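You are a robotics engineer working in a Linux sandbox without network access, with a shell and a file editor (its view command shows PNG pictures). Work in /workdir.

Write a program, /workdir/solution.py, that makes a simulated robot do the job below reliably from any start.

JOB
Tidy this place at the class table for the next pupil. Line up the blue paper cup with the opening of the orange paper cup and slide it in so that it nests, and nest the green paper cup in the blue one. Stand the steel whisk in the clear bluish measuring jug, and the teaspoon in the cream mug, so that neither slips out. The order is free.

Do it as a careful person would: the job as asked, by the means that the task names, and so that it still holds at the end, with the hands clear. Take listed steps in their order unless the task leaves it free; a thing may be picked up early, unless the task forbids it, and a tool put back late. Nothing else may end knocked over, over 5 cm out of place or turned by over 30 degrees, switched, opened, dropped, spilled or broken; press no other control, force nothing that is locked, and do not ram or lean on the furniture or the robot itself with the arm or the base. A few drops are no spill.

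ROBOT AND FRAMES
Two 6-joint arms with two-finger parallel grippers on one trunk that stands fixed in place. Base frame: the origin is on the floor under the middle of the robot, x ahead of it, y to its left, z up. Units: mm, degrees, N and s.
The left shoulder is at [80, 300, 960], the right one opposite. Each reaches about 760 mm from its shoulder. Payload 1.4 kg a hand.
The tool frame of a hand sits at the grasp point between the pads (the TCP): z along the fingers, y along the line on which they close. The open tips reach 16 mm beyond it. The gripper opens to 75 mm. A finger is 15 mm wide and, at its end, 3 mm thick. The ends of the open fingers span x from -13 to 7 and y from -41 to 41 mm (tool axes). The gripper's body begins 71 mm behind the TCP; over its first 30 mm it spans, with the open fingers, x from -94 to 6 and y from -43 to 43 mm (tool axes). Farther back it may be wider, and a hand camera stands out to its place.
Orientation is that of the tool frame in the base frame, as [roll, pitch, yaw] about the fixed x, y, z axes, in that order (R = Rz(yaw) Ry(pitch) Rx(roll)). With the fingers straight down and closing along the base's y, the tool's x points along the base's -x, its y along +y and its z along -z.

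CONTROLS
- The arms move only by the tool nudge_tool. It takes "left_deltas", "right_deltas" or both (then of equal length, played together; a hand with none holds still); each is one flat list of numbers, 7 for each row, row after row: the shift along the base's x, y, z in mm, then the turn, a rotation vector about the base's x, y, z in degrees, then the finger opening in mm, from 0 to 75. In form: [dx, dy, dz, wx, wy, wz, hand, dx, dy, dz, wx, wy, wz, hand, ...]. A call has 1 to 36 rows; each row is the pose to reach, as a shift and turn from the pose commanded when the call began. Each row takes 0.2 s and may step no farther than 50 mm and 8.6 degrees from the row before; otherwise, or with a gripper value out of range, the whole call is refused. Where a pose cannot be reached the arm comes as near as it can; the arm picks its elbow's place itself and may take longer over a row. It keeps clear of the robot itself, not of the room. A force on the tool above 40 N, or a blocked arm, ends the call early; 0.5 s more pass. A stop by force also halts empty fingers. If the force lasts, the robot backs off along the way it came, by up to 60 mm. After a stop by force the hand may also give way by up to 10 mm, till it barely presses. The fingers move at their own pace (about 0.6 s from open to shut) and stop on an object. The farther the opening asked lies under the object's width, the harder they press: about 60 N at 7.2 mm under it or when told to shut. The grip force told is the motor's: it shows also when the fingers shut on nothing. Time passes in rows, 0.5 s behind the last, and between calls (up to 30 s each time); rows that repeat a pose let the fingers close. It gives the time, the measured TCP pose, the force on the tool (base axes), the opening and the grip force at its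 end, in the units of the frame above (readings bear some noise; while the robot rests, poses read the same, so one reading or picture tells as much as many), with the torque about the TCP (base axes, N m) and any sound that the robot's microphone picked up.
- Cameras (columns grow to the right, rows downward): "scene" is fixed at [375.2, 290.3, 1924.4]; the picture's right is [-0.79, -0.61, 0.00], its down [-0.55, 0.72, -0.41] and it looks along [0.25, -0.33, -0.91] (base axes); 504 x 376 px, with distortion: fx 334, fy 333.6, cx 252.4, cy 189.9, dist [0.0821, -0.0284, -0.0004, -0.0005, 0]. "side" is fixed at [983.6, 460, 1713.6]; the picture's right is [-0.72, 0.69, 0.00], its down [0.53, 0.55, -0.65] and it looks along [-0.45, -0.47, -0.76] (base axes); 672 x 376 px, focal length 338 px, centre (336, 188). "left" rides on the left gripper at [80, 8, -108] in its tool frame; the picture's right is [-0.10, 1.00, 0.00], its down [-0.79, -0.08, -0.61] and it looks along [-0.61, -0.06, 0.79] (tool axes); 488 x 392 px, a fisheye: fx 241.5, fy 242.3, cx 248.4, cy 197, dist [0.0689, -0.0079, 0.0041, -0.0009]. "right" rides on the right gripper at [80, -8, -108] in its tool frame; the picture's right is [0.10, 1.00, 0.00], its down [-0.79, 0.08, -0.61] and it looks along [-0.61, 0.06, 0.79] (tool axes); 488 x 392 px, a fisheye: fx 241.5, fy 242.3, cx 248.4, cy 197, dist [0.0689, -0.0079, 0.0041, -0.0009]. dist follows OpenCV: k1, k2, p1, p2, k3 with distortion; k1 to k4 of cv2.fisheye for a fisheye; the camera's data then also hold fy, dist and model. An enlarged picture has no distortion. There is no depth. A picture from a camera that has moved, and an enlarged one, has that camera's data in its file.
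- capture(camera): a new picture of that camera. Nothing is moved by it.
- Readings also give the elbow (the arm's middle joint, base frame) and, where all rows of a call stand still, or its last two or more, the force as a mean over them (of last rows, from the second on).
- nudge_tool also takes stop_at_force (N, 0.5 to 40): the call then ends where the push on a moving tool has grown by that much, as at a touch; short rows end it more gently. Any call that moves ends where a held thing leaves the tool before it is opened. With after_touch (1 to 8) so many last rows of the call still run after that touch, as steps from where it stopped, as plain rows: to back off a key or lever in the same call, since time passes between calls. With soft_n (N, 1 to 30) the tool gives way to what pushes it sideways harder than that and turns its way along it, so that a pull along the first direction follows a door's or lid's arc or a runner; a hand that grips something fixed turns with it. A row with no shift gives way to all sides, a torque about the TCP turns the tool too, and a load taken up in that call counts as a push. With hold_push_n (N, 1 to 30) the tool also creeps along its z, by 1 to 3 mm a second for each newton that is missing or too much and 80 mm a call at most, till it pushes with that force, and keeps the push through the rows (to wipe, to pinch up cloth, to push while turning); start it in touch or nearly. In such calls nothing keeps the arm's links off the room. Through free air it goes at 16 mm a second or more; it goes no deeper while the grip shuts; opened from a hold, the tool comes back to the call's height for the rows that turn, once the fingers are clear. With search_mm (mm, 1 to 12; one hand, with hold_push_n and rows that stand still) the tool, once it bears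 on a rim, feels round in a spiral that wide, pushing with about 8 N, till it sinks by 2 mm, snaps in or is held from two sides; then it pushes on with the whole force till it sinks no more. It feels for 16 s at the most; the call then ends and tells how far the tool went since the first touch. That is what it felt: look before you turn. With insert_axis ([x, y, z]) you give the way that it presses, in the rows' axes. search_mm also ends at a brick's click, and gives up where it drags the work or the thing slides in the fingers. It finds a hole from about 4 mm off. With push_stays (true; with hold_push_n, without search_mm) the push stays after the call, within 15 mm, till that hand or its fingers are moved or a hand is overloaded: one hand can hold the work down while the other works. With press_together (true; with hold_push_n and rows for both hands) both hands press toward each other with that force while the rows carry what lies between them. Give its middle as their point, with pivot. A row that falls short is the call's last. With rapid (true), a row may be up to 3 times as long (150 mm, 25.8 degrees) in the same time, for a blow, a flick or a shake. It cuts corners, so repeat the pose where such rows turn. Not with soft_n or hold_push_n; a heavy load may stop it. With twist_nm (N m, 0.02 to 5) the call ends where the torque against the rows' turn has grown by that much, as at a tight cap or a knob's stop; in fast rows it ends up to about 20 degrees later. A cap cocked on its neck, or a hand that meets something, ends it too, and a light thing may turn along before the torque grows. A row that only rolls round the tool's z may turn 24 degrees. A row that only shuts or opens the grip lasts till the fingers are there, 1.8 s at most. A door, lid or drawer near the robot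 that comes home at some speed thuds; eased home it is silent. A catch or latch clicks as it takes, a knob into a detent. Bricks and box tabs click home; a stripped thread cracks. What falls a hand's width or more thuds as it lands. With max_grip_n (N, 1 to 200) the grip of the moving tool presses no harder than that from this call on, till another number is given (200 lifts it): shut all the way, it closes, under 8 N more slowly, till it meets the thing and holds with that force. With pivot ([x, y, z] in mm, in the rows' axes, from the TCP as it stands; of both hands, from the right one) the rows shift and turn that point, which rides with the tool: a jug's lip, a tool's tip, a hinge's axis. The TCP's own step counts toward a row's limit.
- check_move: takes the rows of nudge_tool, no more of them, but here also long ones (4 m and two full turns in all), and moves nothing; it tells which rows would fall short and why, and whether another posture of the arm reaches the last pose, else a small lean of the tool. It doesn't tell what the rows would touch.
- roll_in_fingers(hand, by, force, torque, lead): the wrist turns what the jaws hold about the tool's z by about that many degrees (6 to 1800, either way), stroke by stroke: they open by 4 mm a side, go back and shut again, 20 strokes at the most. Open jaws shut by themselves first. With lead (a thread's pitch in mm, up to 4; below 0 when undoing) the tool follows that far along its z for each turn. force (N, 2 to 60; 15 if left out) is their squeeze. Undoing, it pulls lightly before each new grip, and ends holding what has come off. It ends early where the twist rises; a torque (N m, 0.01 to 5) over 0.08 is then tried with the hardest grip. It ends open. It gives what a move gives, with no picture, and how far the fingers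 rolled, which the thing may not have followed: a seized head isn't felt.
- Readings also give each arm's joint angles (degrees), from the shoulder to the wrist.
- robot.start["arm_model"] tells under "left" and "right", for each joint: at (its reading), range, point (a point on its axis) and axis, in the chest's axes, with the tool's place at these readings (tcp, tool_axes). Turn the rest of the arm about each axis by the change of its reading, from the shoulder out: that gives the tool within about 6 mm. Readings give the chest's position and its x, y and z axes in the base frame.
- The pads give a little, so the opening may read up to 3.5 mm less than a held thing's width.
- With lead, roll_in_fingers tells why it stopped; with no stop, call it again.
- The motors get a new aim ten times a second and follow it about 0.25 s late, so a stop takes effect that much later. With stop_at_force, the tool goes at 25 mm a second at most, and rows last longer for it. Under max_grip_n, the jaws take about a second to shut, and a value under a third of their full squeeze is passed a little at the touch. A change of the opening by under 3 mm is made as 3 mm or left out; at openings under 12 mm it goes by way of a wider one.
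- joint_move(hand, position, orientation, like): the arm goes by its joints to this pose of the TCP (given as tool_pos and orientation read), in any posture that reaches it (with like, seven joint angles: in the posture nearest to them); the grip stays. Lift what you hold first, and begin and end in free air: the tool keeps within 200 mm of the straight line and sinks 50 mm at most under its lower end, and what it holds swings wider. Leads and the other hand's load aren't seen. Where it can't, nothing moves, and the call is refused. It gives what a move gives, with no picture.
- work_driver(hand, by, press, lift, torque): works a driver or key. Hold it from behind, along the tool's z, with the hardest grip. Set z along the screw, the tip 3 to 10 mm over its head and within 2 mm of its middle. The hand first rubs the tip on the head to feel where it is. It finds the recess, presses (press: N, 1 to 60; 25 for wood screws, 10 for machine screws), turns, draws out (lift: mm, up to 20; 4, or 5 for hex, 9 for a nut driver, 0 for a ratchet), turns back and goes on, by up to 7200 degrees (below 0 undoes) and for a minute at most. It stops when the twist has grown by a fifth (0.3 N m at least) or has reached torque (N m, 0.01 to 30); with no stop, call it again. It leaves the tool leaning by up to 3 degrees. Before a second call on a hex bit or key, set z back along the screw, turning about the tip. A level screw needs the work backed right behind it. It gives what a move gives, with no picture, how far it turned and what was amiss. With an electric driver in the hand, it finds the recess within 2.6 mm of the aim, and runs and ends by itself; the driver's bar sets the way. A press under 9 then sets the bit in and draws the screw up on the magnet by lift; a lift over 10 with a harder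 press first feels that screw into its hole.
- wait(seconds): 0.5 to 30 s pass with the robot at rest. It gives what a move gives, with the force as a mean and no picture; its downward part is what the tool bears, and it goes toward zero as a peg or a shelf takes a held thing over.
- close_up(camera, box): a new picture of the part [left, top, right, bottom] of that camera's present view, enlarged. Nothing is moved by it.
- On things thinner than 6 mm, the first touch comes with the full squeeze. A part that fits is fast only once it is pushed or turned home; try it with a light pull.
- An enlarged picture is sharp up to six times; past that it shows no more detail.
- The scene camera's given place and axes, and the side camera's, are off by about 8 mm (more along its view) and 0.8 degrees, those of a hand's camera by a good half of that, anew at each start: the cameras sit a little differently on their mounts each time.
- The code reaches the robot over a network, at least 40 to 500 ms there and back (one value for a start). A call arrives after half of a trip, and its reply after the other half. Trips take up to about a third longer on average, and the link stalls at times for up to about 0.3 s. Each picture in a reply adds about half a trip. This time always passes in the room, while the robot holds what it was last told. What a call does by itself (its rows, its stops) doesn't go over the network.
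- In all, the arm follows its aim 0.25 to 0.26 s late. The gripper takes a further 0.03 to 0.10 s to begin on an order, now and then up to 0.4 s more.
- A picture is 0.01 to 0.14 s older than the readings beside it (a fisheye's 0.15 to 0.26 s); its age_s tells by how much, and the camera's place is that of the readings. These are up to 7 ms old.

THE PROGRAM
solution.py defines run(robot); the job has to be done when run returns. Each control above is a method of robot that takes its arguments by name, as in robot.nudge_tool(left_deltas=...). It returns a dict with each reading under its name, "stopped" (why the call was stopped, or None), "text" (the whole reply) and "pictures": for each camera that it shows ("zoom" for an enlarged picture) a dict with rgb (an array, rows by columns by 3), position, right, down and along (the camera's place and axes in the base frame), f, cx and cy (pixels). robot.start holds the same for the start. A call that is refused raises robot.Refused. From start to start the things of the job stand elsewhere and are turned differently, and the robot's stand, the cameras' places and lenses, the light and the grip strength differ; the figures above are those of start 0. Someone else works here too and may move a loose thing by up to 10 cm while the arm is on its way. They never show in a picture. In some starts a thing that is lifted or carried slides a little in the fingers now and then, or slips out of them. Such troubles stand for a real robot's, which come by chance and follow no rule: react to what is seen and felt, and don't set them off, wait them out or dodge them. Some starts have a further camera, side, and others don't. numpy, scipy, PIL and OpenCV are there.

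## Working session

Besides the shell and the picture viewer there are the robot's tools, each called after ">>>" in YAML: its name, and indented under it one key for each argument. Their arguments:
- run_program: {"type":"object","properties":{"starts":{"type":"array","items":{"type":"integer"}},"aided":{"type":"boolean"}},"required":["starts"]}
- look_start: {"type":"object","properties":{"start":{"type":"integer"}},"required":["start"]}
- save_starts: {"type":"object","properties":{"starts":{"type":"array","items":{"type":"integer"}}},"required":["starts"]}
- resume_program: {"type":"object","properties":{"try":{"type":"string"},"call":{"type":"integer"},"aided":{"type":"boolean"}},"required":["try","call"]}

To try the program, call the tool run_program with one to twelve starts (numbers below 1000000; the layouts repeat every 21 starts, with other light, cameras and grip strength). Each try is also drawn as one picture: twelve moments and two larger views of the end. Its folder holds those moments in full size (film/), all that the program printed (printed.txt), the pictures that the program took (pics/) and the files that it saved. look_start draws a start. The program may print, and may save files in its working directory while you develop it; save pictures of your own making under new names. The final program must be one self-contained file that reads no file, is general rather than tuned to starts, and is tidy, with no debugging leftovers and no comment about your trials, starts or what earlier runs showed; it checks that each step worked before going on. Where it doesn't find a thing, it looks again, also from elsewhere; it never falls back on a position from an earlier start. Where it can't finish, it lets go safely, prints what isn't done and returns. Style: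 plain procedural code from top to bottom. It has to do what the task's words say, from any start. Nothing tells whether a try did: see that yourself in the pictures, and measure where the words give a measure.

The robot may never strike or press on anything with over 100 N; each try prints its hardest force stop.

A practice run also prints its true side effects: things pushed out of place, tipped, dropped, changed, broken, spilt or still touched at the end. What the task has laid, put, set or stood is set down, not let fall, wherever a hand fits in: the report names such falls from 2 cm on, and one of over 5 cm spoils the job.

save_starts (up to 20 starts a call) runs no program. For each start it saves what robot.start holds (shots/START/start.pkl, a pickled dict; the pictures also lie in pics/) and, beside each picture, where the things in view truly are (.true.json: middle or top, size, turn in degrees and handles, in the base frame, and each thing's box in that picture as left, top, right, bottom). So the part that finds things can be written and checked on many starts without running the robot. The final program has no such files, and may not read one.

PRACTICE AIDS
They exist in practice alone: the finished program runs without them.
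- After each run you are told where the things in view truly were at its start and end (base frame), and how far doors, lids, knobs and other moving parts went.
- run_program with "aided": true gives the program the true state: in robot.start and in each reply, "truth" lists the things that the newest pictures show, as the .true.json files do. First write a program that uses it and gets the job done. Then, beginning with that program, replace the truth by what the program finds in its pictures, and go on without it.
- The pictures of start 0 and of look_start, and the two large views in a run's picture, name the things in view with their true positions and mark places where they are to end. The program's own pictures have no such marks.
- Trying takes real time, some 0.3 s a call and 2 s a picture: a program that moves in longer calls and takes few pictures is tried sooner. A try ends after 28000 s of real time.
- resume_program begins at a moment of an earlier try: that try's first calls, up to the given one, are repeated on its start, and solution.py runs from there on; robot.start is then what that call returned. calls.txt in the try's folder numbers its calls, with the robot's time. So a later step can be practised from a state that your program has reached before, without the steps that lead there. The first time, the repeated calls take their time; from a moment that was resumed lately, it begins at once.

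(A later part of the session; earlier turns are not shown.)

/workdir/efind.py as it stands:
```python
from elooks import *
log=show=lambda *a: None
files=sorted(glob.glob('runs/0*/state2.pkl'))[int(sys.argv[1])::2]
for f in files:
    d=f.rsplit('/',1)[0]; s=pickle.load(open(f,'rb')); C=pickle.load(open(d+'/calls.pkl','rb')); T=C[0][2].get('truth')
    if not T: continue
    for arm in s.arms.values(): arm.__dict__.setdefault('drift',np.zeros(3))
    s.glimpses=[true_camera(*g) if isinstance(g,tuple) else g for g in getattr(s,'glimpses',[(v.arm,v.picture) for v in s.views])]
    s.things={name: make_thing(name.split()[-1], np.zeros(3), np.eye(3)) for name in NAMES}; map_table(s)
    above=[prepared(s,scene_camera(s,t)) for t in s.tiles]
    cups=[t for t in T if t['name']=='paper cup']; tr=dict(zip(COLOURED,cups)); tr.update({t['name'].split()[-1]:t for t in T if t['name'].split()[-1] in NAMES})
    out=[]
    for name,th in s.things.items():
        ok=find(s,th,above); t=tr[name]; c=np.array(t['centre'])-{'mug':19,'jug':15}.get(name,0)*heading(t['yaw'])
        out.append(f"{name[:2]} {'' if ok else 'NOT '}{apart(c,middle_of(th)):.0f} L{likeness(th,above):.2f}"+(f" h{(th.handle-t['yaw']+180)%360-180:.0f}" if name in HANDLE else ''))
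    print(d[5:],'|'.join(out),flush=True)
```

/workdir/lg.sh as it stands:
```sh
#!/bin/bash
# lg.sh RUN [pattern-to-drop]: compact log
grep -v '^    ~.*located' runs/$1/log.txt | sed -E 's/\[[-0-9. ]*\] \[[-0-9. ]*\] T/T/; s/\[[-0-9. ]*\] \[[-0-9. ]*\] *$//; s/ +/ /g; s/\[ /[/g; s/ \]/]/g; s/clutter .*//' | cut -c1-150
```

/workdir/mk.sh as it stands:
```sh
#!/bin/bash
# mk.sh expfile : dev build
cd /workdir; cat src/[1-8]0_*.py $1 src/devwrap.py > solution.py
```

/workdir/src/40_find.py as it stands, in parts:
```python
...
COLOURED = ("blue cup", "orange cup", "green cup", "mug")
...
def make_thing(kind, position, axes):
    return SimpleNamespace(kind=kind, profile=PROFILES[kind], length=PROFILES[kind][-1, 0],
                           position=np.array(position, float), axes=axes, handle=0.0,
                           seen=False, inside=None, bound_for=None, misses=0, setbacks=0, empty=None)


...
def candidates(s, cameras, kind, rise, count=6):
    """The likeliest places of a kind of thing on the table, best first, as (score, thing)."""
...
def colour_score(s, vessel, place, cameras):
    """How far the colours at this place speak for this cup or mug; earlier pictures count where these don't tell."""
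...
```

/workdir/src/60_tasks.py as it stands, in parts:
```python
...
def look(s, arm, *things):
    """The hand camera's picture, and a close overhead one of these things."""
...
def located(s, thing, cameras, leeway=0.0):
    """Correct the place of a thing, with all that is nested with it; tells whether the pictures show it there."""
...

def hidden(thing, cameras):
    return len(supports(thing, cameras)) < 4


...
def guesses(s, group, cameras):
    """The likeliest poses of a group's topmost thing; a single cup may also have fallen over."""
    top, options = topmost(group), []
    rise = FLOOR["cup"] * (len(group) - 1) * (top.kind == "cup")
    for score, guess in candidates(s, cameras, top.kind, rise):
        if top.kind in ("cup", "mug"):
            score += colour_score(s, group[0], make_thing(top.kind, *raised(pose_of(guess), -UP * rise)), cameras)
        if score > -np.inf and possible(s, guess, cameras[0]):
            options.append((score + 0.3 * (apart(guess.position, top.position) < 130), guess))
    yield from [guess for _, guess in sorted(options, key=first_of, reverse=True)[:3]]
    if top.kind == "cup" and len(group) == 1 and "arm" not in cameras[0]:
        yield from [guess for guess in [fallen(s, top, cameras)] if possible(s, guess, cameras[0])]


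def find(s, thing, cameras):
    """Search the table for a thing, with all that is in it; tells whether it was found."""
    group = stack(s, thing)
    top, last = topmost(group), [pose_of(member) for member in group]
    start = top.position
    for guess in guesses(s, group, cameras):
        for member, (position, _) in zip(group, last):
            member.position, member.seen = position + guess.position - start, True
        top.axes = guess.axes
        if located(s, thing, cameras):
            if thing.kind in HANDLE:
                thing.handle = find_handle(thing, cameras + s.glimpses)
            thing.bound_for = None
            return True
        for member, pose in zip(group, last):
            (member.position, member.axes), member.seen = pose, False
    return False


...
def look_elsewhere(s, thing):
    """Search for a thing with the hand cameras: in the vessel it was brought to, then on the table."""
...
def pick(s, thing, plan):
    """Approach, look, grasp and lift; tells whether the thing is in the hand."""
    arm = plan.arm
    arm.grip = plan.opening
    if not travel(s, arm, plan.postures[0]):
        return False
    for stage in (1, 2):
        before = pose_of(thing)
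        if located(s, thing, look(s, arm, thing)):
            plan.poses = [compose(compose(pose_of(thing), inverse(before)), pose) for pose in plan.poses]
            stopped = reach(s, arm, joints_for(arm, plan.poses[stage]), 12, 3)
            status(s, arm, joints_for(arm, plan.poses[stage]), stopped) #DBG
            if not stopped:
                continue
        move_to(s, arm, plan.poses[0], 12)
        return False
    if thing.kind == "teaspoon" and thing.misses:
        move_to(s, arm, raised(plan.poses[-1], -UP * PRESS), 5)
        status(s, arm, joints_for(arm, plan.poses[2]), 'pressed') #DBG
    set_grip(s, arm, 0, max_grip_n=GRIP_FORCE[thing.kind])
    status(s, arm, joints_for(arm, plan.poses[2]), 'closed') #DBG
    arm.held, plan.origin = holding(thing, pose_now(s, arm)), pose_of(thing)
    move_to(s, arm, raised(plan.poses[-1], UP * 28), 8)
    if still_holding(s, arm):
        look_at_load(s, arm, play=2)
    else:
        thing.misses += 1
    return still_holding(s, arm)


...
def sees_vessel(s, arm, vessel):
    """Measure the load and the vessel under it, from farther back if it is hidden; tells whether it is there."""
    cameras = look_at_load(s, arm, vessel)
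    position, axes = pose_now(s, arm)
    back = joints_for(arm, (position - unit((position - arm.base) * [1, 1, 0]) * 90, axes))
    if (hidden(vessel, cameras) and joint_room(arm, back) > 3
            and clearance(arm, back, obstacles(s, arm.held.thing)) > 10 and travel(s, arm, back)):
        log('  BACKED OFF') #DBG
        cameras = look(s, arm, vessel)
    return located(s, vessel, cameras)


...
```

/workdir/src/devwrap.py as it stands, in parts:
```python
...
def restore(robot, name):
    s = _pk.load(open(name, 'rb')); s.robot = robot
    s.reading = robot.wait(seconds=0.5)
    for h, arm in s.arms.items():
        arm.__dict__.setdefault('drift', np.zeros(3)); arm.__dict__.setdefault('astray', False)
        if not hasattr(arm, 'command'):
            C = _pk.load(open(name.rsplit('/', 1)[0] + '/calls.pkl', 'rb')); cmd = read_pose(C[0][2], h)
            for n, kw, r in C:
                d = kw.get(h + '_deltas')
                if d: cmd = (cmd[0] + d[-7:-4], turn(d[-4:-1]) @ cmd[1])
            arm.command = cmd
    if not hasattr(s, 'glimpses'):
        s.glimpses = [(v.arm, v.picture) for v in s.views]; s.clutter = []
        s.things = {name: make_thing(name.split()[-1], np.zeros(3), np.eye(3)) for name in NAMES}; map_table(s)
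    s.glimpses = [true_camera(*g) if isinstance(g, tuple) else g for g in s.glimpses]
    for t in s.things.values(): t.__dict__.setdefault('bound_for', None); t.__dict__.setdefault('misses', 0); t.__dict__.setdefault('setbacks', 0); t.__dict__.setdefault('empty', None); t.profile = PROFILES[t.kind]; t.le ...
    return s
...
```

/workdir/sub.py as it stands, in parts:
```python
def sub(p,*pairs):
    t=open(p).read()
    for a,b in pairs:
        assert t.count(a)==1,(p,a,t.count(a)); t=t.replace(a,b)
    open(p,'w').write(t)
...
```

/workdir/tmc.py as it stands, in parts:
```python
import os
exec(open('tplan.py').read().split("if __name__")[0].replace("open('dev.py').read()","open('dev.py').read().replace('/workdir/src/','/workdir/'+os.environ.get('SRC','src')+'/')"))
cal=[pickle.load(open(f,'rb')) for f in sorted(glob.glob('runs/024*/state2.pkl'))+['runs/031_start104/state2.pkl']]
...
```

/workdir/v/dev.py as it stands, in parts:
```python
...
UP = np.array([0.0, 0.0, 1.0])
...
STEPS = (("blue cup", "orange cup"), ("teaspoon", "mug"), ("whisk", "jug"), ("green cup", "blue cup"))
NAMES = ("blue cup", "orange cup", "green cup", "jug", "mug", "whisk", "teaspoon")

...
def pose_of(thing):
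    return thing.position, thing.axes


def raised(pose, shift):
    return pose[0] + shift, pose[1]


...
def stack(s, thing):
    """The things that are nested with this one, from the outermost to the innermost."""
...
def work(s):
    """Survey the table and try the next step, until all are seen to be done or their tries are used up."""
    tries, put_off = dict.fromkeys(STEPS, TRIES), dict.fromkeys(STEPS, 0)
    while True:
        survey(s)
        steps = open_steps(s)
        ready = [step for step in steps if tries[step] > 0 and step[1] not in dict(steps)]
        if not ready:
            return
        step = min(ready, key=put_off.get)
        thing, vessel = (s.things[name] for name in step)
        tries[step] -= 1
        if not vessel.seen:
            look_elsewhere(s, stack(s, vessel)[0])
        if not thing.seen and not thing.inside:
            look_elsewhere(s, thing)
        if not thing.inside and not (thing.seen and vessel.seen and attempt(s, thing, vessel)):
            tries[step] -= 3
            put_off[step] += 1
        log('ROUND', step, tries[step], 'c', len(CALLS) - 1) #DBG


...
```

```bash
cd /workdir && cp -r src src_bak7 && cat > /tmp/e.py <<'EOF'
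import sys; sys.path.insert(0,'/workdir')
from sub import *
sub('src/10_geom.py',('NAMES = ("blue cup", "orange cup", "green cup", "jug", "mug", "whisk", "teaspoon")',
 '# The order of search: the green cup, whose colour is the least telling, comes after the other vessels.\nNAMES = ("blue cup", "orange cup", "jug", "mug", "green cup", "whisk", "teaspoon")'))
sub('src/40_find.py',('misses=0, setbacks=0, empty=None)','misses=0, setbacks=0, doubts=0, empty=None)'))
sub('src/devwrap.py',("t.__dict__.setdefault('misses', 0);","t.__dict__.setdefault('misses', 0); t.__dict__.setdefault('doubts', 0);"))
sub('src/60_tasks.py',
('''def hidden(thing, cameras):''','''def still_there(s, thing, cameras):
    """Like located, for a look from close by; it grows milder while the surveys keep seeing the thing in its place."""
    there = located(s, thing, cameras, min(0.08 * thing.doubts, 0.24))
    thing.doubts += not there
    return there


def hidden(thing, cameras):'''),
('''    for score, guess in candidates(s, cameras, top.kind, rise):
        if top.kind in ("cup", "mug"):
            score += colour_score(s, group[0], make_thing(top.kind, *raised(pose_of(guess), -UP * rise)), cameras)
''','''    rivals = any(not s.things[name].seen and stack(s, s.things[name])[0] is not group[0] for name in COLOURED)
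    for score, guess in candidates(s, cameras, top.kind, rise):
        if top.kind in ("cup", "mug"):
            lead = colour_score(s, group[0], make_thing(top.kind, *raised(pose_of(guess), -UP * rise)), cameras)
            score += -np.inf if rivals and lead < 0.1 else lead
'''),
('''            member.position, member.seen = position + guess.position - start, True
''','''            member.position, member.seen, member.doubts = position + guess.position - start, True, 0
'''),
('''        if located(s, thing, look(s, arm, thing)):''','''        if still_there(s, thing, look(s, arm, thing)):'''),
('''    return located(s, vessel, cameras)
''','''    return still_there(s, vessel, cameras)
'''))
sub('src/90_run.py',
('''        if not vessel.seen:
            look_elsewhere(s, stack(s, vessel)[0])
        if not thing.seen and not thing.inside:
            look_elsewhere(s, thing)
''','''        for lost in s.things.values():
            if not lost.seen and not lost.inside:
                look_elsewhere(s, lost)
'''))
EOF
python /tmp/e.py; cat dev.py; cat elooks.py | head -20; cat tmc.py
```

```text
import glob,pickle,time,sys,json
for f in sorted(glob.glob('/workdir/src/[1-9]0_*.py')): exec(compile(open(f).read(),f,'exec'))
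log=show=lambda *a: None
np.set_printoptions(suppress=True,linewidth=200,precision=2)
sys.path.insert(0,'/workdir')
from mont import mont
def save(name,im): cv2.imwrite(name,np.ascontiguousarray(np.clip(im,0,255).astype(np.uint8)[...,::-1] if im.ndim==3 else np.clip(im,0,255).astype(np.uint8)))
def fresh(start):
    return SimpleNamespace(reading=start,scene=with_axes(start['pictures']['scene']),first={h:with_axes(start['pictures'][h]) for h in HANDS},arms={h:describe_arm(start,h) for h in HANDS},scene_error=np.zeros(6),views=[],things={})
"""elooks.py kinds variant-dict...: refit the recorded two-camera looks"""
import sys,pickle,glob,copy,numpy as np
src=''.join(open(f).read() for f in sorted(glob.glob('src/[1-6]0_*.py')))
exec('\n'.join(l for l in src.split('\n') if not l.endswith('#DBG')))
np.set_printoptions(precision=1,suppress=True,linewidth=200)
def truth_of(th,o):
    c=[t for t in o['truth'] if t['name'].split()[-1]==th.kind]
    mid=middle_of(th)-heading(th.handle)*-{'mug':19,'jug':15}.get(th.kind,0)+o['gauge']
    if not c: return None,None
    t=min(c,key=lambda t:np.linalg.norm(t['centre']-mid)); return np.array(t['centre'])-mid,t['tilt']
def cams_of(o,v):
    things=copy.deepcopy(o['cams'][0]['things']); th=things[o['name']]
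    for t in things.values(): t.profile=PROFILES[t.kind]; t.length=t.profile[-1,0]
    cams=[dict(c,things=things) for c in o['cams']]
    rgb=cams[0]['rgb']
    if v.get('open') and th.kind=='cup': rgb=cv2.morphologyEx(rgb,cv2.MORPH_OPEN,disc(v['open']))
    cams[0]['edges']=edge_field(rgb); cams[1]['edges']=edge_field(cams[1]['rgb'])
    cams[0]['arm']=SimpleNamespace(drift=np.zeros(3))
    return things,cams
def tool_of(cam):
import os
exec(open('tplan.py').read().split("if __name__")[0].replace("open('dev.py').read()","open('dev.py').read().replace('/workdir/src/','/workdir/'+os.environ.get('SRC','src')+'/')"))
cal=[pickle.load(open(f,'rb')) for f in sorted(glob.glob('runs/024*/state2.pkl'))+['runs/031_start104/state2.pkl']]
errs=[{h:a.error for h,a in c.arms.items()} for c in cal]; del cal
rng=np.random.default_rng(1)
for n in [int(a) for a in sys.argv[1:]]:
    s=layout(n); out=[]; t0=time.time()
    for h,arm in s.arms.items(): arm.error=errs[n%len(errs)][h].copy()
    for a,b in STEPS:
        th,v=s.things[a],s.things[b]; known={}; r=choose_grasp(s,th,v,th,known); pre=''
        if not r or r.cost>3 and th.kind!="cup":
            sh=choose_shift(s,th,v,known,r.cost-0.5 if r else 15)
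            if sh:
                pre=f"[{r.cost if r else 99:.0f}{sh[0].arm.hand[0]}]"
                th.position,th.axes=compose(sh[1].poses[-1],holding(th,sh[0].poses[-1]).pose); r=choose_grasp(s,th,v,th,known)
        if r:
            arm=r.arm; p=r.poses[-1]; pitch=angle_between(p[1][:,2],UP)-90
            held=holding(th,(p[0],p[1]@turn([0,max(FLATTEST_PINCH-pitch,0)*(th.kind=='cup'),0])))
            bad=0
            for k in range(6):
                sg=(1,-1)[k%2]
                rot=turn(np.array([rng.normal()*1.5,sg*(1+abs(rng.normal())*2.5)*(1.5 if th.kind=='cup' else 1),rng.normal()*1.5]))
                h2=SimpleNamespace(thing=th,pose=compose((np.array([0,0,12])+rng.normal(size=3)*1.5,rot),raised(held.pose,-np.array([0,0,12]))))
                arm.drift=rng.normal(size=3)*2
                bad+=placing(s,arm,h2,v) is None
            arm.drift=np.zeros(3)
            w=placing(s,arm,held,v); p2=pose_at(arm,w[1][-1]); th.position,th.axes=compose(p2,held.pose); L=angle_between(th.axes[:,2],UP)
            bend=min(q[2]-arm.error[2]-BEND for q in w[1])
            if th.kind=='cup': th.position,th.axes=v.position+UP*34,np.eye(3)
            else:
                toward,(aside,lean)=azimuth_of(th.axes[:,2]),SLANT[th.kind]; th.position,th.axes=along(v,FLOOR[v.kind])-heading(toward)*aside,leaning(toward,lean+7)
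            th.inside=v
            out.append(f"{a[:2]} {pre}{arm.hand[0]}{r.cost:.1f}/{w[0]:.1f} "+(f"p{pitch:.0f}" if th.kind=='cup' else '')+f"L{L:.0f} e{bend:.0f}"+(f" BAD{bad}" if bad else ''))
        else: out.append(a[:2]+' NONE')
    print(n,'|'.join(out),round(time.time()-t0),flush=True)
```

```bash
cd /workdir && export OMP_NUM_THREADS=1 && ls runs/0*/state2.pkl | wc -l && (python efind.py 0 > v/e1.txt 2>&1 & python efind.py 1 > v/e2.txt 2>&1; wait); cat v/e1.txt v/e2.txt
```

```text
32
006_start0 bl 2 L1.48|or 2 L1.27|ju 1 L1.18 h1|mu 4 L1.35 h5|gr 2 L1.28|wh 2 L1.04|te 3 L1.25
006_start15 bl 3 L1.50|or 4 L1.48|ju 4 L1.41 h0|mu 3 L1.30 h2|gr 3 L1.50|wh 6 L1.09|te 3 L1.06
006_start3 bl 5 L1.48|or 7 L1.49|ju 5 L1.28 h-2|mu 8 L1.30 h0|gr 10 L1.27|wh 4 L1.03|te 7 L1.05
006_start6 bl 6 L1.34|or 5 L1.26|ju 4 L1.23 h-1|mu 4 L1.19 h0|gr 6 L1.33|wh 3 L1.13|te 5 L1.14
017_start1 bl 6 L1.37|or 9 L1.37|ju 12 L1.07 h-1|mu 11 L1.29 h-4|gr 8 L1.32|wh 12 L1.06|te 9 L1.23
020_start12 bl 8 L1.49|or 8 L1.47|ju 8 L1.11 h-1|mu 8 L1.21 h2|gr 9 L1.44|wh 4 L0.82|te 6 L1.18
020_start2 bl 5 L1.32|or 6 L1.36|ju 6 L1.40 h0|mu 5 L1.22 h-1|gr 5 L1.30|wh 6 L1.24|te 4 L1.22
020_start8 bl 4 L1.16|or 2 L1.26|ju 1 L1.34 h1|mu 3 L1.09 h0|gr 3 L1.32|wh 4 L1.01|te 2 L1.33
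021_start12 bl 10 L1.49|or 8 L1.49|ju 7 L1.09 h-1|mu 7 L1.21 h2|gr 10 L1.44|wh 5 L0.92|te 7 L1.18
021_start23 bl 3 L1.49|or 5 L1.48|ju 5 L1.29 h0|mu 6 L1.21 h-1|gr 3 L1.50|wh 4 L1.05|te 3 L1.19
021_start36 bl 6 L1.36|or 4 L1.22|ju 3 L1.28 h0|mu 5 L1.26 h-2|gr 6 L1.33|wh 1 L1.16|te 4 L1.17
024_start12 bl 9 L1.49|or 7 L1.49|ju 7 L1.09 h-1|mu 7 L1.21 h2|gr 10 L1.44|wh 5 L0.94|te 6 L1.18
024_start23 bl 3 L1.49|or 4 L1.47|ju 4 L1.29 h0|mu 6 L1.21 h-1|gr 4 L1.50|wh 4 L1.05|te 3 L1.19
031_start104 bl 4 L1.48|or 4 L1.45|ju 3 L1.16 h0|mu 2 L1.21 h2|gr 5 L1.46|wh 4 L1.05|te 3 L1.14
038_start122 bl 6 L1.44|or 5 L1.39|ju 5 L1.15 h-1|mu 5 L1.15 h0|gr 5 L1.22|wh 4 L1.26|te 7 L1.21
038_start124 bl 7 L1.11|or 5 L1.25|ju 4 L1.22 h2|mu 5 L1.23 h-2|gr 7 L1.35|wh 5 L1.20|te 5 L1.19
006_start10 bl 1 L1.34|or 1 L1.28|ju 2 L1.13 h-1|mu 1 L1.14 h-4|gr 2 L1.33|wh 3 L1.13|te 1 L1.27
006_start19 bl 5 L1.42|or 4 L1.50|ju 4 L1.24 h-2|mu 3 L1.30 h-2|gr 3 L1.27|wh 4 L1.17|te 3 L1.10
006_start5 bl 13 L1.44|or 12 L1.42|ju 11 L1.17 h1|mu 12 L1.18 h-3|gr 13 L1.50|wh 14 L1.01|te 12 L0.95
006_start8 bl 3 L1.18|or 2 L1.26|ju 2 L1.36 h1|mu 3 L1.12 h0|gr 2 L1.34|wh 4 L1.01|te 2 L1.33
017_start5 bl 12 L1.44|or 12 L1.41|ju 12 L1.16 h1|mu 12 L1.18 h-3|gr 12 L1.50|wh 14 L0.99|te 12 L0.94
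020_start19 bl 5 L1.42|or 4 L1.50|ju 4 L1.24 h-2|mu 3 L1.30 h-2|gr 3 L1.27|wh 4 L1.17|te 3 L1.10
020_start4 bl 6 L1.43|or 7 L1.50|ju 6 L1.34 h-1|mu 8 L1.30 h0|gr 7 L1.50|wh 8 L1.22|te 7 L1.19
020_start9 bl 1 L1.48|or 5 L1.26|ju 7 L1.16 h1|mu 5 L1.18 h-1|gr 4 L1.38|wh 4 L1.08|te 5 L1.13
021_start16 bl 7 L1.31|or 6 L1.43|ju 7 L1.01 h-4|mu 6 L1.30 h0|gr 4 L1.50|wh 7 L0.90|te 5 L1.08
021_start24 bl 2 L1.49|or 3 L1.18|ju 4 L1.24 h-2|mu 4 L1.27 h0|gr 4 L1.33|wh 2 L1.06|te 2 L0.97
021_start40 bl 6 L1.23|or 6 L1.36|ju 7 L1.25 h-2|mu 6 L1.29 h-2|gr 8 L1.24|wh 7 L1.07|te 7 L1.23
024_start16 bl 8 L1.35|or 5 L1.48|ju 7 L1.01 h-4|mu 6 L1.29 h0|gr 3 L1.49|wh 12 L0.87|te 5 L1.08
024_start40 bl 7 L1.23|or 7 L1.36|ju 8 L1.25 h-2|mu 7 L1.29 h-2|gr 10 L1.23|wh 8 L1.07|te 9 L1.23
038_start107 bl 3 L1.50|or 5 L1.49|ju 8 L1.25 h0|mu 7 L1.19 h-1|gr 3 L1.50|wh 7 L1.07|te 5 L1.26
038_start123 bl 11 L1.39|or 10 L1.31|ju 9 L1.27 h2|mu 8 L1.14 h-2|gr 8 L1.36|wh 15 L0.91|te 13 L1.00
038_start125 bl 3 L1.49|or 3 L1.42|ju 3 L1.31 h0|mu 2 L1.18 h2|gr 3 L1.50|wh 4 L1.11|te 3 L1.18
```

```bash
cd /workdir && export OMP_NUM_THREADS=1 && (timeout 560 python tmc.py 0 2 4 6 8 10 12 14 16 18 20 > v/mc_a.txt 2>&1 & timeout 560 python tmc.py 1 3 5 7 9 11 13 15 17 19 > v/mc_b.txt 2>&1; wait); cat v/mc_a.txt v/mc_b.txt | sort -n
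```

```text
         ~~~~~~~~^^^
         ~~~~~~~~^^^
    th,v=s.things[a],s.things[b]; known={}; r=choose_grasp(s,th,v,th,known); pre=''
    th,v=s.things[a],s.things[b]; known={}; r=choose_grasp(s,th,v,th,known); pre=''
  File "/workdir/tmc.py", line 10, in <module>
  File "/workdir/tmc.py", line 10, in <module>
KeyError: 'green cup'
KeyError: 'green cup'
Traceback (most recent call last):
Traceback (most recent call last):
```

```bash
cd /workdir && cat tplan.py | head -30
```

```text
exec(open('dev.py').read())
def truth_things(truth):
    things={}; cups=list(NAMES[:3])
    for t in truth:
        n=t['name']
        if n=='paper cup': things[cups.pop(0)]=make_thing('cup',[*t['centre'][:2],TABLE],np.eye(3))
        if n in('mug','measuring jug'):
            k=n.split()[-1]; c=np.array(t['centre'])-(19 if k=='mug' else 15)*heading(t['yaw']); things[k]=make_thing(k,[c[0],c[1],TABLE],np.eye(3)); things[k].handle=t['yaw']
        if n in PARTS: things[n]=lying(n,*t['centre'][:2],t['yaw']+180)
    return things
def layout(n):
    s=fresh(pickle.load(open(f'shots/{n}/start.pkl','rb')))
    tr=json.load(open(f'shots/{n}/pics/000_scene.true.json')); tr=tr['things'] if isinstance(tr,dict) else tr
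    s.things=truth_things(tr); s.table=SimpleNamespace(front=min(t['centre'][0] for t in tr if t['name']=='baking mat')-250); s.clutter=[]; return s
if __name__=='__main__':
  order=[STEPS[int(c)] for c in sys.argv[3]]; back=float(sys.argv[4])
  for n in range(int(sys.argv[1]),int(sys.argv[2])):
    s=layout(n); out=[]; t0=time.time()
    for arm in s.arms.values(): arm.error[9]=-back
    for a,b in order:
        th,v=s.things[a],s.things[b]; known={}; r=choose_grasp(s,th,v,th,known); pre=''
        if not r or r.cost>3 and th.kind!="cup":
            sh=choose_shift(s,th,v,known,r.cost-0.5 if r else 15)
            if sh:
                pre=f"[{r.cost if r else 99:.0f}{sh[0].arm.hand[0]}]"
                th.position,th.axes=compose(sh[1].poses[-1],holding(th,sh[0].poses[-1]).pose); r=choose_grasp(s,th,v,th,known)
        if r:
            arm=r.arm; p=r.poses[-1]; pitch=angle_between(p[1][:,2],UP)-90
            held=holding(th,(p[0],p[1]@turn([0,max(FLATTEST_PINCH-pitch,0)*(th.kind=='cup'),0])))
            w=placing(s,arm,held,v); p2=pose_at(arm,w[1][-1]); th.position,th.axes=compose(p2,held.pose); L=angle_between(th.axes[:,2],UP)
```

```bash
cd /workdir && grep -n "NAMES" src/[1-9]0_*.py src/devwrap.py; sed -i 's/list(NAMES\[:3\])/list(COLOURED[:3])/' tplan.py; export OMP_NUM_THREADS=1 && (timeout 560 python tmc.py 0 2 4 6 8 10 12 14 16 18 20 > v/mc_a.txt 2>&1 & timeout 560 python tmc.py 1 3 5 7 9 11 13 15 17 19 > v/mc_b.txt 2>&1; wait); cat v/mc_a.txt v/mc_b.txt | sort -n
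```

```text
src/10_geom.py:23:NAMES = ("blue cup", "orange cup", "jug", "mug", "green cup", "whisk", "teaspoon")
src/30_calib.py:254:        things={name: make_thing(name.split()[-1], np.zeros(3), np.eye(3)) for name in NAMES})
src/devwrap.py:33:        s.things = {name: make_thing(name.split()[-1], np.zeros(3), np.eye(3)) for name in NAMES}; map_table(s)
0 bl l0.7/0.0 p30L0 e36|te [99l]r1.5/0.6 L0 e37|wh [99r]r0.0/0.0 L26 e87|gr l1.1/0.4 p30L0 e21 25
1 bl l1.6/0.5 p25L0 e20|te [99r]r1.8/1.3 L24 e23|wh r1.2/0.2 L26 e41|gr l1.7/1.1 p30L0 e24 24
2 bl l1.8/1.1 p30L0 e22|te l3.2/1.6 L8 e24|wh r1.0/0.0 L26 e77|gr l3.0/2.4 p30L4 e22 25
3 bl l0.7/0.0 p30L0 e37|te l2.9/1.5 L24 e48|wh r0.0/0.0 L26 e43|gr l1.9/0.0 p16L0 e25 12
4 bl r0.7/0.0 p30L0 e27|te [99r]r0.9/0.7 L16 e48|wh r1.2/0.2 L26 e52|gr l3.0/2.4 p30L4 e25 16
5 bl l0.0/0.0 p38L0 e44|te r2.5/2.0 L16 e28|wh r0.0/0.0 L26 e82|gr l0.0/0.0 p38L0 e30 15
6 bl l0.7/0.0 p30L0 e27|te [99l]r1.2/0.6 L0 e42|wh r1.6/0.3 L26 e39|gr l1.6/0.5 p25L0 e20 26
7 bl l1.1/0.0 p25L0 e24|te [99r]r1.9/0.9 L16 e23|wh r1.6/0.3 L26 e49|gr l1.7/1.0 p30L0 e28 30
8 bl l1.1/0.0 p25L0 e24|te [99l]l2.4/2.0 L8 e25|wh r0.7/0.1 L26 e35|gr l1.7/1.0 p30L0 e28 22
9 bl l0.0/0.0 p38L0 e39|te l2.4/2.0 L24 e24|wh r0.0/0.0 L26 e84|gr l0.7/0.0 p30L0 e45 15
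10 bl l0.0/0.0 p38L0 e52|te [9l]r0.6/0.2 L16 e59|wh r1.1/0.4 L26 e39|gr l0.0/0.0 p38L0 e40 24
11 bl l0.7/0.0 p30L0 e40|te [99l]r1.2/0.6 L0 e30|wh r2.8/1.1 L17 e54|gr l0.7/0.0 p30L0 e24 28
12 bl l0.0/0.0 p38L0 e39|te [99r]l3.1/2.9 L8 e25|wh [99r]r0.0/0.0 L26 e72|gr l0.1/0.1 p38L0 e23 39
13 bl r1.7/1.0 p30L0 e30|te [99r]r1.6/1.3 L24 e27|wh r1.2/0.2 L26 e43|gr l2.2/1.1 p25L0 e22 20
14 bl l0.1/0.1 p38L0 e24|te [9r]r0.9/0.8 L16 e62|wh r1.0/0.6 L26 e75|gr l0.7/0.0 p30L0 e31 25
15 bl l2.3/1.2 p25L0 e22|te l2.4/2.0 L24 e26|wh r0.7/0.2 L26 e46|gr l3.5/2.4 p25L4 e22 15
16 bl l0.0/0.0 p38L0 e45|te [99r]l1.1/1.7 L16 e35|wh r0.0/0.0 L26 e60|gr l0.0/0.0 p38L0 e31 35
17 bl l0.7/0.0 p30L0 e35|te [9r]r0.9/0.8 L16 e58|wh r1.2/0.2 L26 e62|gr l1.1/1.1 p38L0 e22 21
18 bl l0.0/0.0 p38L0 e55|te [3r]l1.5/1.2 L8 e30|wh r0.2/0.2 L26 e68|gr l1.1/0.0 p25L0 e64 33
19 bl r0.0/0.0 p38L0 e24|te [99r]r2.6/2.2 L0 e23|wh r0.2/0.0 L26 e35|gr l1.1/0.0 p25L0 e79 26
20 bl l0.0/0.0 p38L0 e43|te [99l]r2.1/1.6 L8 e29|wh r0.7/0.0 L26 e23|gr l0.0/0.0 p38L0 e28 31
```

```bash
cd /workdir && ./mk.sh src/90_run.py && python -c "import ast;ast.parse(open('solution.py').read())"
```

```text
(no output)
```

>>> run_program:
  starts: [107,123,209,212,234]
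  aided: true

```text
start 107: the program ran to its end; ended at 403 s after 293 calls; force stops 0; side effects: none; picture: runs/041_start107/film.png
truly, at the start (base frame, mm): paper cup middle [430.0, 211.0, 902.0], turned -174.0 degrees; paper cup middle [712.0, 145.0, 902.0], turned 153.0 degrees; paper cup middle [609.0, 290.0, 902.0], turned 110.0 degrees; whisk middle [526.0, -254.0, 877.0], turned 85.0 degrees; measuring jug middle [702.0, -199.0, 924.0], turned -144.0 degrees; teaspoon middle [463.0, -5.0, 858.0], turned 33.0 degrees; mug middle [742.0, -26.0, 899.0], turned -95.0 degrees; baking mat middle [655.0, -155.0, 851.0], its own corners [[405.0, 185.0, 851.0], [405.0, -495.0, 851.0], [905.0, -495.0, 851.0], [905.0, 185.0, 851.0]], 100% lying open; baking mat middle [650.0, 553.0, 851.0], its own corners [[400.0, 898.0, 851.0], [400.0, 208.0, 851.0], [900.0, 208.0, 851.0], [900.0, 898.0, 851.0]], 100% lying open; lidded tub middle [660.0, 540.0, 884.0], turned -164.0 degrees; lidded tub lid middle [660.0, 540.0, 916.0], turned -164.0 degrees
truly, at the end (base frame, mm): paper cup middle [728.0, 140.0, 934.0], turned 113.0 degrees; paper cup middle [728.0, 140.0, 900.0], turned 149.0 degrees; paper cup middle [728.0, 139.0, 968.0], turned 112.0 degrees; whisk middle [684.0, -166.0, 977.0], turned -37.0 degrees; measuring jug middle [702.0, -199.0, 924.0], turned -144.0 degrees; teaspoon middle [722.0, 7.0, 926.0], turned -35.0 degrees; mug middle [742.0, -26.0, 899.0], turned -95.0 degrees
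Done: the cups are nested, the teaspoon stands in the mug and the whisk in the jug.

start 123: the program ran to its end; ended at 427 s after 267 calls; force stops 0; side effects: none; picture: runs/041_start123/film.png
truly, at the start (base frame, mm): paper cup middle [488.0, 294.0, 902.0], turned 38.0 degrees; paper cup middle [560.0, 102.0, 902.0], turned -85.0 degrees; paper cup middle [755.0, 295.0, 902.0], turned 93.0 degrees; whisk middle [476.0, -293.0, 877.0], turned 68.0 degrees; measuring jug middle [655.0, -200.0, 924.0], turned -178.0 degrees; teaspoon middle [410.0, 63.0, 858.0], turned 95.0 degrees; mug middle [696.0, -56.0, 899.0], turned -94.0 degrees; baking mat middle [655.0, -155.0, 851.0], its own corners [[405.0, 185.0, 851.0], [405.0, -495.0, 851.0], [905.0, -495.0, 851.0], [905.0, 185.0, 851.0]], 100% lying open; sealed glove box middle [470.0, -330.0, 512.0], turned -85.0 degrees; lidded tub middle [660.0, 540.0, 884.0], turned -164.0 degrees; baking mat middle [650.0, 553.0, 851.0], its own corners [[400.0, 898.0, 851.0], [400.0, 208.0, 851.0], [900.0, 208.0, 851.0], [900.0, 898.0, 851.0]], 100% lying open; lidded tub lid middle [660.0, 540.0, 916.0], turned -164.0 degrees
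truly, at the end (base frame, mm): paper cup middle [554.0, 106.0, 936.0], turned 13.0 degrees; paper cup middle [554.0, 106.0, 902.0], turned -87.0 degrees; paper cup middle [554.0, 106.0, 969.0], turned 81.0 degrees; whisk middle [665.0, -237.0, 978.0], turned 87.0 degrees; measuring jug middle [656.0, -200.0, 924.0], turned -178.0 degrees; teaspoon middle [713.0, -17.0, 925.0], turned -132.0 degrees; mug middle [696.0, -56.0, 899.0], turned -94.0 degrees
Done: the cups are nested, the teaspoon stands in the mug and the whisk in the jug.

start 209: the program ran to its end; ended at 416 s after 270 calls; force stops 0; side effects: none; picture: runs/041_start209/film.png
truly, at the start (base frame, mm): paper cup middle [376.0, 226.0, 900.0], turned -106.0 degrees; paper cup middle [597.0, 99.0, 902.0], turned 103.0 degrees; paper cup middle [554.0, 251.0, 902.0], turned -153.0 degrees; whisk middle [466.0, -205.0, 877.0], turned 64.0 degrees; measuring jug middle [683.0, -157.0, 924.0], turned 88.0 degrees; teaspoon middle [458.0, 44.0, 858.0], turned 171.0 degrees; mug middle [741.0, 15.0, 899.0], turned 54.0 degrees; baking mat middle [655.0, -155.0, 851.0], its own corners [[405.0, 185.0, 851.0], [405.0, -495.0, 851.0], [905.0, -495.0, 851.0], [905.0, 185.0, 851.0]], 100% lying open; baking mat middle [650.0, 553.0, 851.0], its own corners [[400.0, 898.0, 851.0], [400.0, 208.0, 851.0], [900.0, 208.0, 851.0], [900.0, 898.0, 851.0]], 100% lying open; lidded tub middle [660.0, 540.0, 884.0], turned -164.0 degrees; lidded tub lid middle [660.0, 540.0, 916.0], turned -164.0 degrees
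truly, at the end (base frame, mm): paper cup middle [596.0, 100.0, 939.0], turned -134.0 degrees; paper cup middle [596.0, 100.0, 902.0], turned 101.0 degrees; paper cup middle [596.0, 100.0, 973.0], turned -163.0 degrees; whisk middle [649.0, -150.0, 978.0], turned -39.0 degrees; measuring jug middle [682.0, -155.0, 924.0], turned 88.0 degrees; teaspoon middle [738.0, 23.0, 924.0], turned -93.0 degrees; mug middle [741.0, 15.0, 899.0], turned 54.0 degrees
Done: the cups are nested, the teaspoon stands in the mug and the whisk in the jug.

start 212: the program ran to its end; ended at 358 s after 258 calls; force stops 0; side effects: none; picture: runs/041_start212/film.png
truly, at the start (base frame, mm): paper cup middle [430.0, 211.0, 902.0], turned -174.0 degrees; paper cup middle [712.0, 145.0, 902.0], turned 153.0 degrees; paper cup middle [609.0, 290.0, 902.0], turned 110.0 degrees; whisk middle [526.0, -254.0, 877.0], turned 85.0 degrees; measuring jug middle [702.0, -199.0, 924.0], turned -144.0 degrees; teaspoon middle [463.0, -5.0, 858.0], turned 33.0 degrees; mug middle [742.0, -26.0, 899.0], turned -95.0 degrees; baking mat middle [655.0, -155.0, 851.0], its own corners [[405.0, 185.0, 851.0], [405.0, -495.0, 851.0], [905.0, -495.0, 851.0], [905.0, 185.0, 851.0]], 100% lying open; baking mat middle [650.0, 553.0, 851.0], its own corners [[400.0, 898.0, 851.0], [400.0, 208.0, 851.0], [900.0, 208.0, 851.0], [900.0, 898.0, 851.0]], 100% lying open; lidded tub middle [660.0, 540.0, 884.0], turned -164.0 degrees; lidded tub lid middle [660.0, 540.0, 916.0], turned -164.0 degrees
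truly, at the end (base frame, mm): paper cup middle [743.0, 138.0, 937.0], turned 145.0 degrees; paper cup middle [742.0, 138.0, 901.0], turned 156.0 degrees; paper cup middle [743.0, 138.0, 970.0], turned 82.0 degrees; whisk middle [681.0, -165.0, 975.0], turned -42.0 degrees; measuring jug middle [701.0, -199.0, 924.0], turned -144.0 degrees; teaspoon middle [719.0, 2.0, 925.0], turned -24.0 degrees; mug middle [742.0, -26.0, 899.0], turned -95.0 degrees
Done: the cups are nested, the teaspoon stands in the mug and the whisk in the jug.

start 234: the program ran to its end; ended at 349 s after 263 calls; force stops 0; side effects: cup was pushed out of place; picture: runs/041_start234/film.png
truly, at the start (base frame, mm): paper cup middle [398.0, 211.0, 902.0], turned -50.0 degrees; paper cup middle [641.0, 99.0, 902.0], turned -110.0 degrees; paper cup middle [776.0, 288.0, 902.0], turned -167.0 degrees; whisk middle [483.0, -260.0, 877.0], turned 75.0 degrees; measuring jug middle [696.0, -294.0, 924.0], turned 102.0 degrees; teaspoon middle [432.0, 59.0, 858.0], turned 137.0 degrees; mug middle [612.0, -29.0, 899.0], turned -16.0 degrees; lidded tub middle [660.0, 540.0, 884.0], turned -164.0 degrees; lidded tub lid middle [660.0, 540.0, 916.0], turned -164.0 degrees; baking mat middle [650.0, 553.0, 851.0], its own corners [[400.0, 898.0, 851.0], [400.0, 208.0, 851.0], [900.0, 208.0, 851.0], [900.0, 898.0, 851.0]], 100% lying open; baking mat middle [655.0, -155.0, 851.0], its own corners [[405.0, 185.0, 851.0], [405.0, -495.0, 851.0], [905.0, -495.0, 851.0], [905.0, 185.0, 851.0]], 100% lying open
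truly, at the end (base frame, mm): paper cup middle [597.0, 110.0, 938.0], turned -60.0 degrees; paper cup middle [597.0, 110.0, 902.0], turned -110.0 degrees; paper cup middle [597.0, 110.0, 972.0], turned -174.0 degrees; whisk middle [666.0, -286.0, 977.0], turned -39.0 degrees; measuring jug middle [695.0, -293.0, 924.0], turned 101.0 degrees; teaspoon middle [612.0, -43.0, 925.0], turned 136.0 degrees; mug middle [612.0, -29.0, 899.0], turned -16.0 degrees
Done: the cups are nested, the teaspoon stands in the mug and the whisk in the jug.
```

```bash
cd /workdir; cat cuptl.py; ./lg.sh 041_start234 | head -120
```

```text
"""timeline of the cups near the orange one"""
import pickle,numpy as np,sys
for run in sys.argv[1:]:
    C=pickle.load(open(f'runs/{run}/calls.pkl','rb')); T=C[0][2].get('truth')
    o=np.array([t for t in T if t['name']=='paper cup'][1]['centre']); o0=o.copy(); tm=0; out=[]; last=None
    for i,(n,kw,r) in enumerate(C):
        tm=r.get('time_s',tm)
        c=sorted([t for t in r.get('truth') or [] if t['name']=='paper cup' and np.hypot(*(t['centre']-o)[:2])<40],key=lambda t:t['centre'][2])
        if c and c[0]['centre'][2]<915:
            o=np.array(c[0]['centre']); key=(len(c),*np.round((o-o0)[:2]/3),round(c[-1]['centre'][2]/10))
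            if key!=last and len(c)>1: out.append(f"c{i} {tm:.0f}s ({(o-o0)[0]:.0f},{(o-o0)[1]:.0f}) "+'/'.join(f"{t['centre'][2]:.0f}t{t['tilt']}" for t in c))
            last=key
    print(run,' | '.join(out))
kept state2.pkl after call 52
SURVEY c64 unseen [] 
PLAN cup 0.7 left None
 [1] c68 located cup mv [0.9 0.9 0.] 0.0d L1.16 T[12 -1 1] z902 t3/0 D [0.4 1.2 2.5]
 c69 t116 err [1.1 -0.5 0.3] 0.1 F [-1.5 -1.2 1.7] w 40.0 0.1 
 [2] c72 located cup mv [0. 0. 0.] 0.0d L1.28 T[12 -1 1] z902 t3/0 D [-1.4 0.5 3.3]
 c73 t119 err [-0.9 0.4 -2.6] 0.5 F [-0.5 -0.9 2.4] w 40.0 0.1 
 c74 t122 err [-0.8 -0.9 -3.4] 0.3 F [-0.2 -0.7 0.4] w 9.0 20.4 closed
 [3] c78 held cup mv [4.2 0.6 1.2] 3.3d L1.20 T[9 0 -1] z934 t4/4 D [0.5 0.7 2.9]
 [4] c83 held cup mv [0. 2.2 -0.] 0.3d L1.26 T[10 0 2] z1018 t1/1 D [0.3 1.7 -0.4]
 BACKED OFF
 [5] c88 located cup mv [0.1 0. 0.] 0.0d L1.29 T[9 -1 1] z902 t0/0 D [0.1 1.4 -0.1]
 way 0.0
 c93 t146 err [-0.5 0.4 -3.5] 0.5 F [3.1 -0.4 1.3] w 8.7 18.0 
 [6] c96 held cup mv [-0.3 0.1 -0.4] 0.4d L1.22 T[10 0 2] z944 t1/1 D [0.5 1.3 -0.]
 [7] c96 located cup mv [-0.6 -0.1 0.] 0.0d L1.28 T[10 -1 1] z902 t0/0 D [1.4 1.5 -0.3]
 lowered [-0.4 0.9 40.9]
 [8] c102 inside cup mv [1. 0.7 0.8] 1.0d L1.20 T[9 -1 1] z937 t0/1 D [1.4 1.5 -0.3]
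 colour 0.89
ROUND ('blue cup', 'orange cup') 11 c 104
SURVEY c116 unseen [] 
PLAN teaspoon 2.4 left None
 [9] c121 located teaspoon mv [-0.2 1. -0.] 1.2d L1.11 T[11 -1 0] z858 t17/94 D [-0.3 1.3 -1.4]
 c122 t179 err [0.3 0. 1.6] 0.4 F [4.2 -3.3 1.3] w 25.5 0.0 
 [10] c125 located teaspoon mv [-0. -0.2 -0.] 0.3d L1.14 T[12 -1 0] z858 t17/94 D [0.3 1.3 -2.7]
 c126 t183 err [-0.2 0.7 -1.3] 0.2 F [-2.2 2.2 0.7] w 25.5 0.1 
 c127 t185 err [0.4 1.5 -3.6] 0.4 F [-0.1 0.6 1.1] w 6.2 32.4 closed
 [11] c131 held teaspoon mv [2.1 1.2 -1.5] 2.5d L1.10 T[12 0 0] z890 t13/92 D [0.8 0.8 -2.7]
 [12] c137 held teaspoon mv [1.7 2.6 -1.5] 1.4d L1.00 T[11 -2 1] z1029 t77/18 D [1.8 2.1 -0.7]
 [13] c137 located mug mv [-0.2 -1.2 0.] 0.0d L1.21 T[8 2 0] z899 t0/0 D [1.8 2.1 -0.8]
 way 2.4
 c141 t210 err [-0.9 -1. -4.1] 0.8 F [1.2 -0.3 3.] w 6.2 32.6 
 [14] c144 held teaspoon mv [-0.3 -0.6 1.] 2.0d L0.91 T[11 -2 0] z938 t78/19 D [1.9 1.2 -0.4]
 [15] c144 located mug mv [-0.2 0.3 0.] 0.0d L1.01 T[9 2 0] z899 t0/0 D [-0. 0.1 -2.1]
 lowered [-5.6 -0.9 19.2]
ROUND ('teaspoon', 'mug') 11 c 150
 filled mug 825
SURVEY c162 unseen [] 
PLAN whisk 0.0 right None
 [16] c166 located whisk mv [-0.5 -1.8 0.] 0.3d L1.00 T[9 0 7] z877 t2/94 D [-0.2 -0.7 0.3]
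 c167 t238 err [-0.5 0.1 -0.6] 0.2 F [0.5 0.5 1.7] w 44.0 0.1 
 [17] c170 located whisk mv [0. -0.6 0.] 0.0d L1.07 T[9 1 7] z877 t2/94 D [-0.2 -0.7 0.8]
 c171 t242 err [-0.2 0.6 -1.2] 0.1 F [-0.6 0.4 1.8] w 44.0 0.1 
 c172 t244 err [-1. 0.4 -4.4] 0.1 F [1.5 0.7 0.6] w 19.9 39.9 closed
 [18] c176 held whisk mv [-1.7 0.2 0.] 0.4d L1.07 T[9 1 6] z905 t2/94 D [-0.2 -1.3 1.]
 [19] c183 held whisk mv [-0.6 1.6 -0.2] 1.1d L1.04 T[3 -1 0] z1131 t110/24 D [1.1 1.1 -0.7]
 [20] c183 located jug mv [-0. -0.3 0.] 0.0d L1.27 T[9 -1 0] z924 t0/0 D [1.1 1. -0.7]
 way 0.0
 c189 t273 err [0.1 -2.3 -6.5] 1.1 F [0.4 0.8 1.1] w 19.6 40.2 
 [21] c192 held whisk mv [-2. -0.1 1.1] 0.5d L1.03 T[4 -1 -2] z983 t111/25 D [0.1 0.7 -0.6]
 [22] c192 located jug mv [-1. 1.3 0.] 0.0d L1.24 T[9 0 0] z924 t0/0 D [-1.7 0.8 0.2]
 lowered [7.4 -18.7 5.3]
ROUND ('whisk', 'jug') 11 c 198
 filled jug 1942
 filled mug 819
SURVEY c210 unseen [] 
PLAN cup 1.9 left None
 [23] c215 located cup mv [-0.2 -0.4 0.] 0.0d L1.38 T[9 0 1] z902 t0/0 D [0.1 1.7 2.2]
 c216 t301 err [-0.5 0.2 -0.1] 0.2 F [-9.2 -1.2 -0.3] w 40.0 0.0 
 [24] c219 located cup mv [0.1 0.7 0.] 0.0d L1.32 T[9 -1 1] z902 t0/0 D [-0.4 -0.8 2.4]
 c220 t304 err [-1.1 -0.3 1.2] 0.1 F [-4.2 -0.7 0.9] w 40.0 0.0 
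 c221 t308 err [-0.5 -0. 0.1] 0.4 F [-6.3 -0.2 0.4] w 10.4 16.7 closed
 [25] c225 held cup mv [14.2 2.9 0.7] 7.1d L1.30 T[9 0 -1] z921 t5/6 D [1.4 1.1 2.6]
 [26] c231 held cup mv [2.5 0.5 -0.2] 0.5d L1.27 T[8 0 1] z1047 t2/1 D [1.8 0.2 -0.]
 BACKED OFF
 [27] c236 located cup mv [0. -0. 0.] 0.0d L1.21 T[8 0 4] z939 t0/0 D [1.3 0.6 -1.5]
 way 0.0
 c240 t332 err [-0.2 -0.7 -0.5] 0.2 F [0.5 -0.5 2.1] w 7.3 29.3 
 [28] c243 held cup mv [0.6 -1.5 0.5] 0.2d L1.26 T[8 1 2] z982 t1/0 D [1.4 -0.8 -1.1]
 [29] c243 located cup mv [-0.7 -0.2 0.] 0.0d L1.18 T[9 0 4] z939 t0/0 D [1.8 -0.8 -2.9]
 lowered [1. -2.2 43.]
 [30] c249 inside cup mv [-16.5 4.6 0.4] 1.0d L1.21 T[8 1 2] z972 t0/1 D [1.8 -0.8 -2.9]
 colour 0.94
ROUND ('green cup', 'blue cup') 11 c 251
 filled jug 1949
 filled mug 823
SURVEY c263 unseen [] 
```

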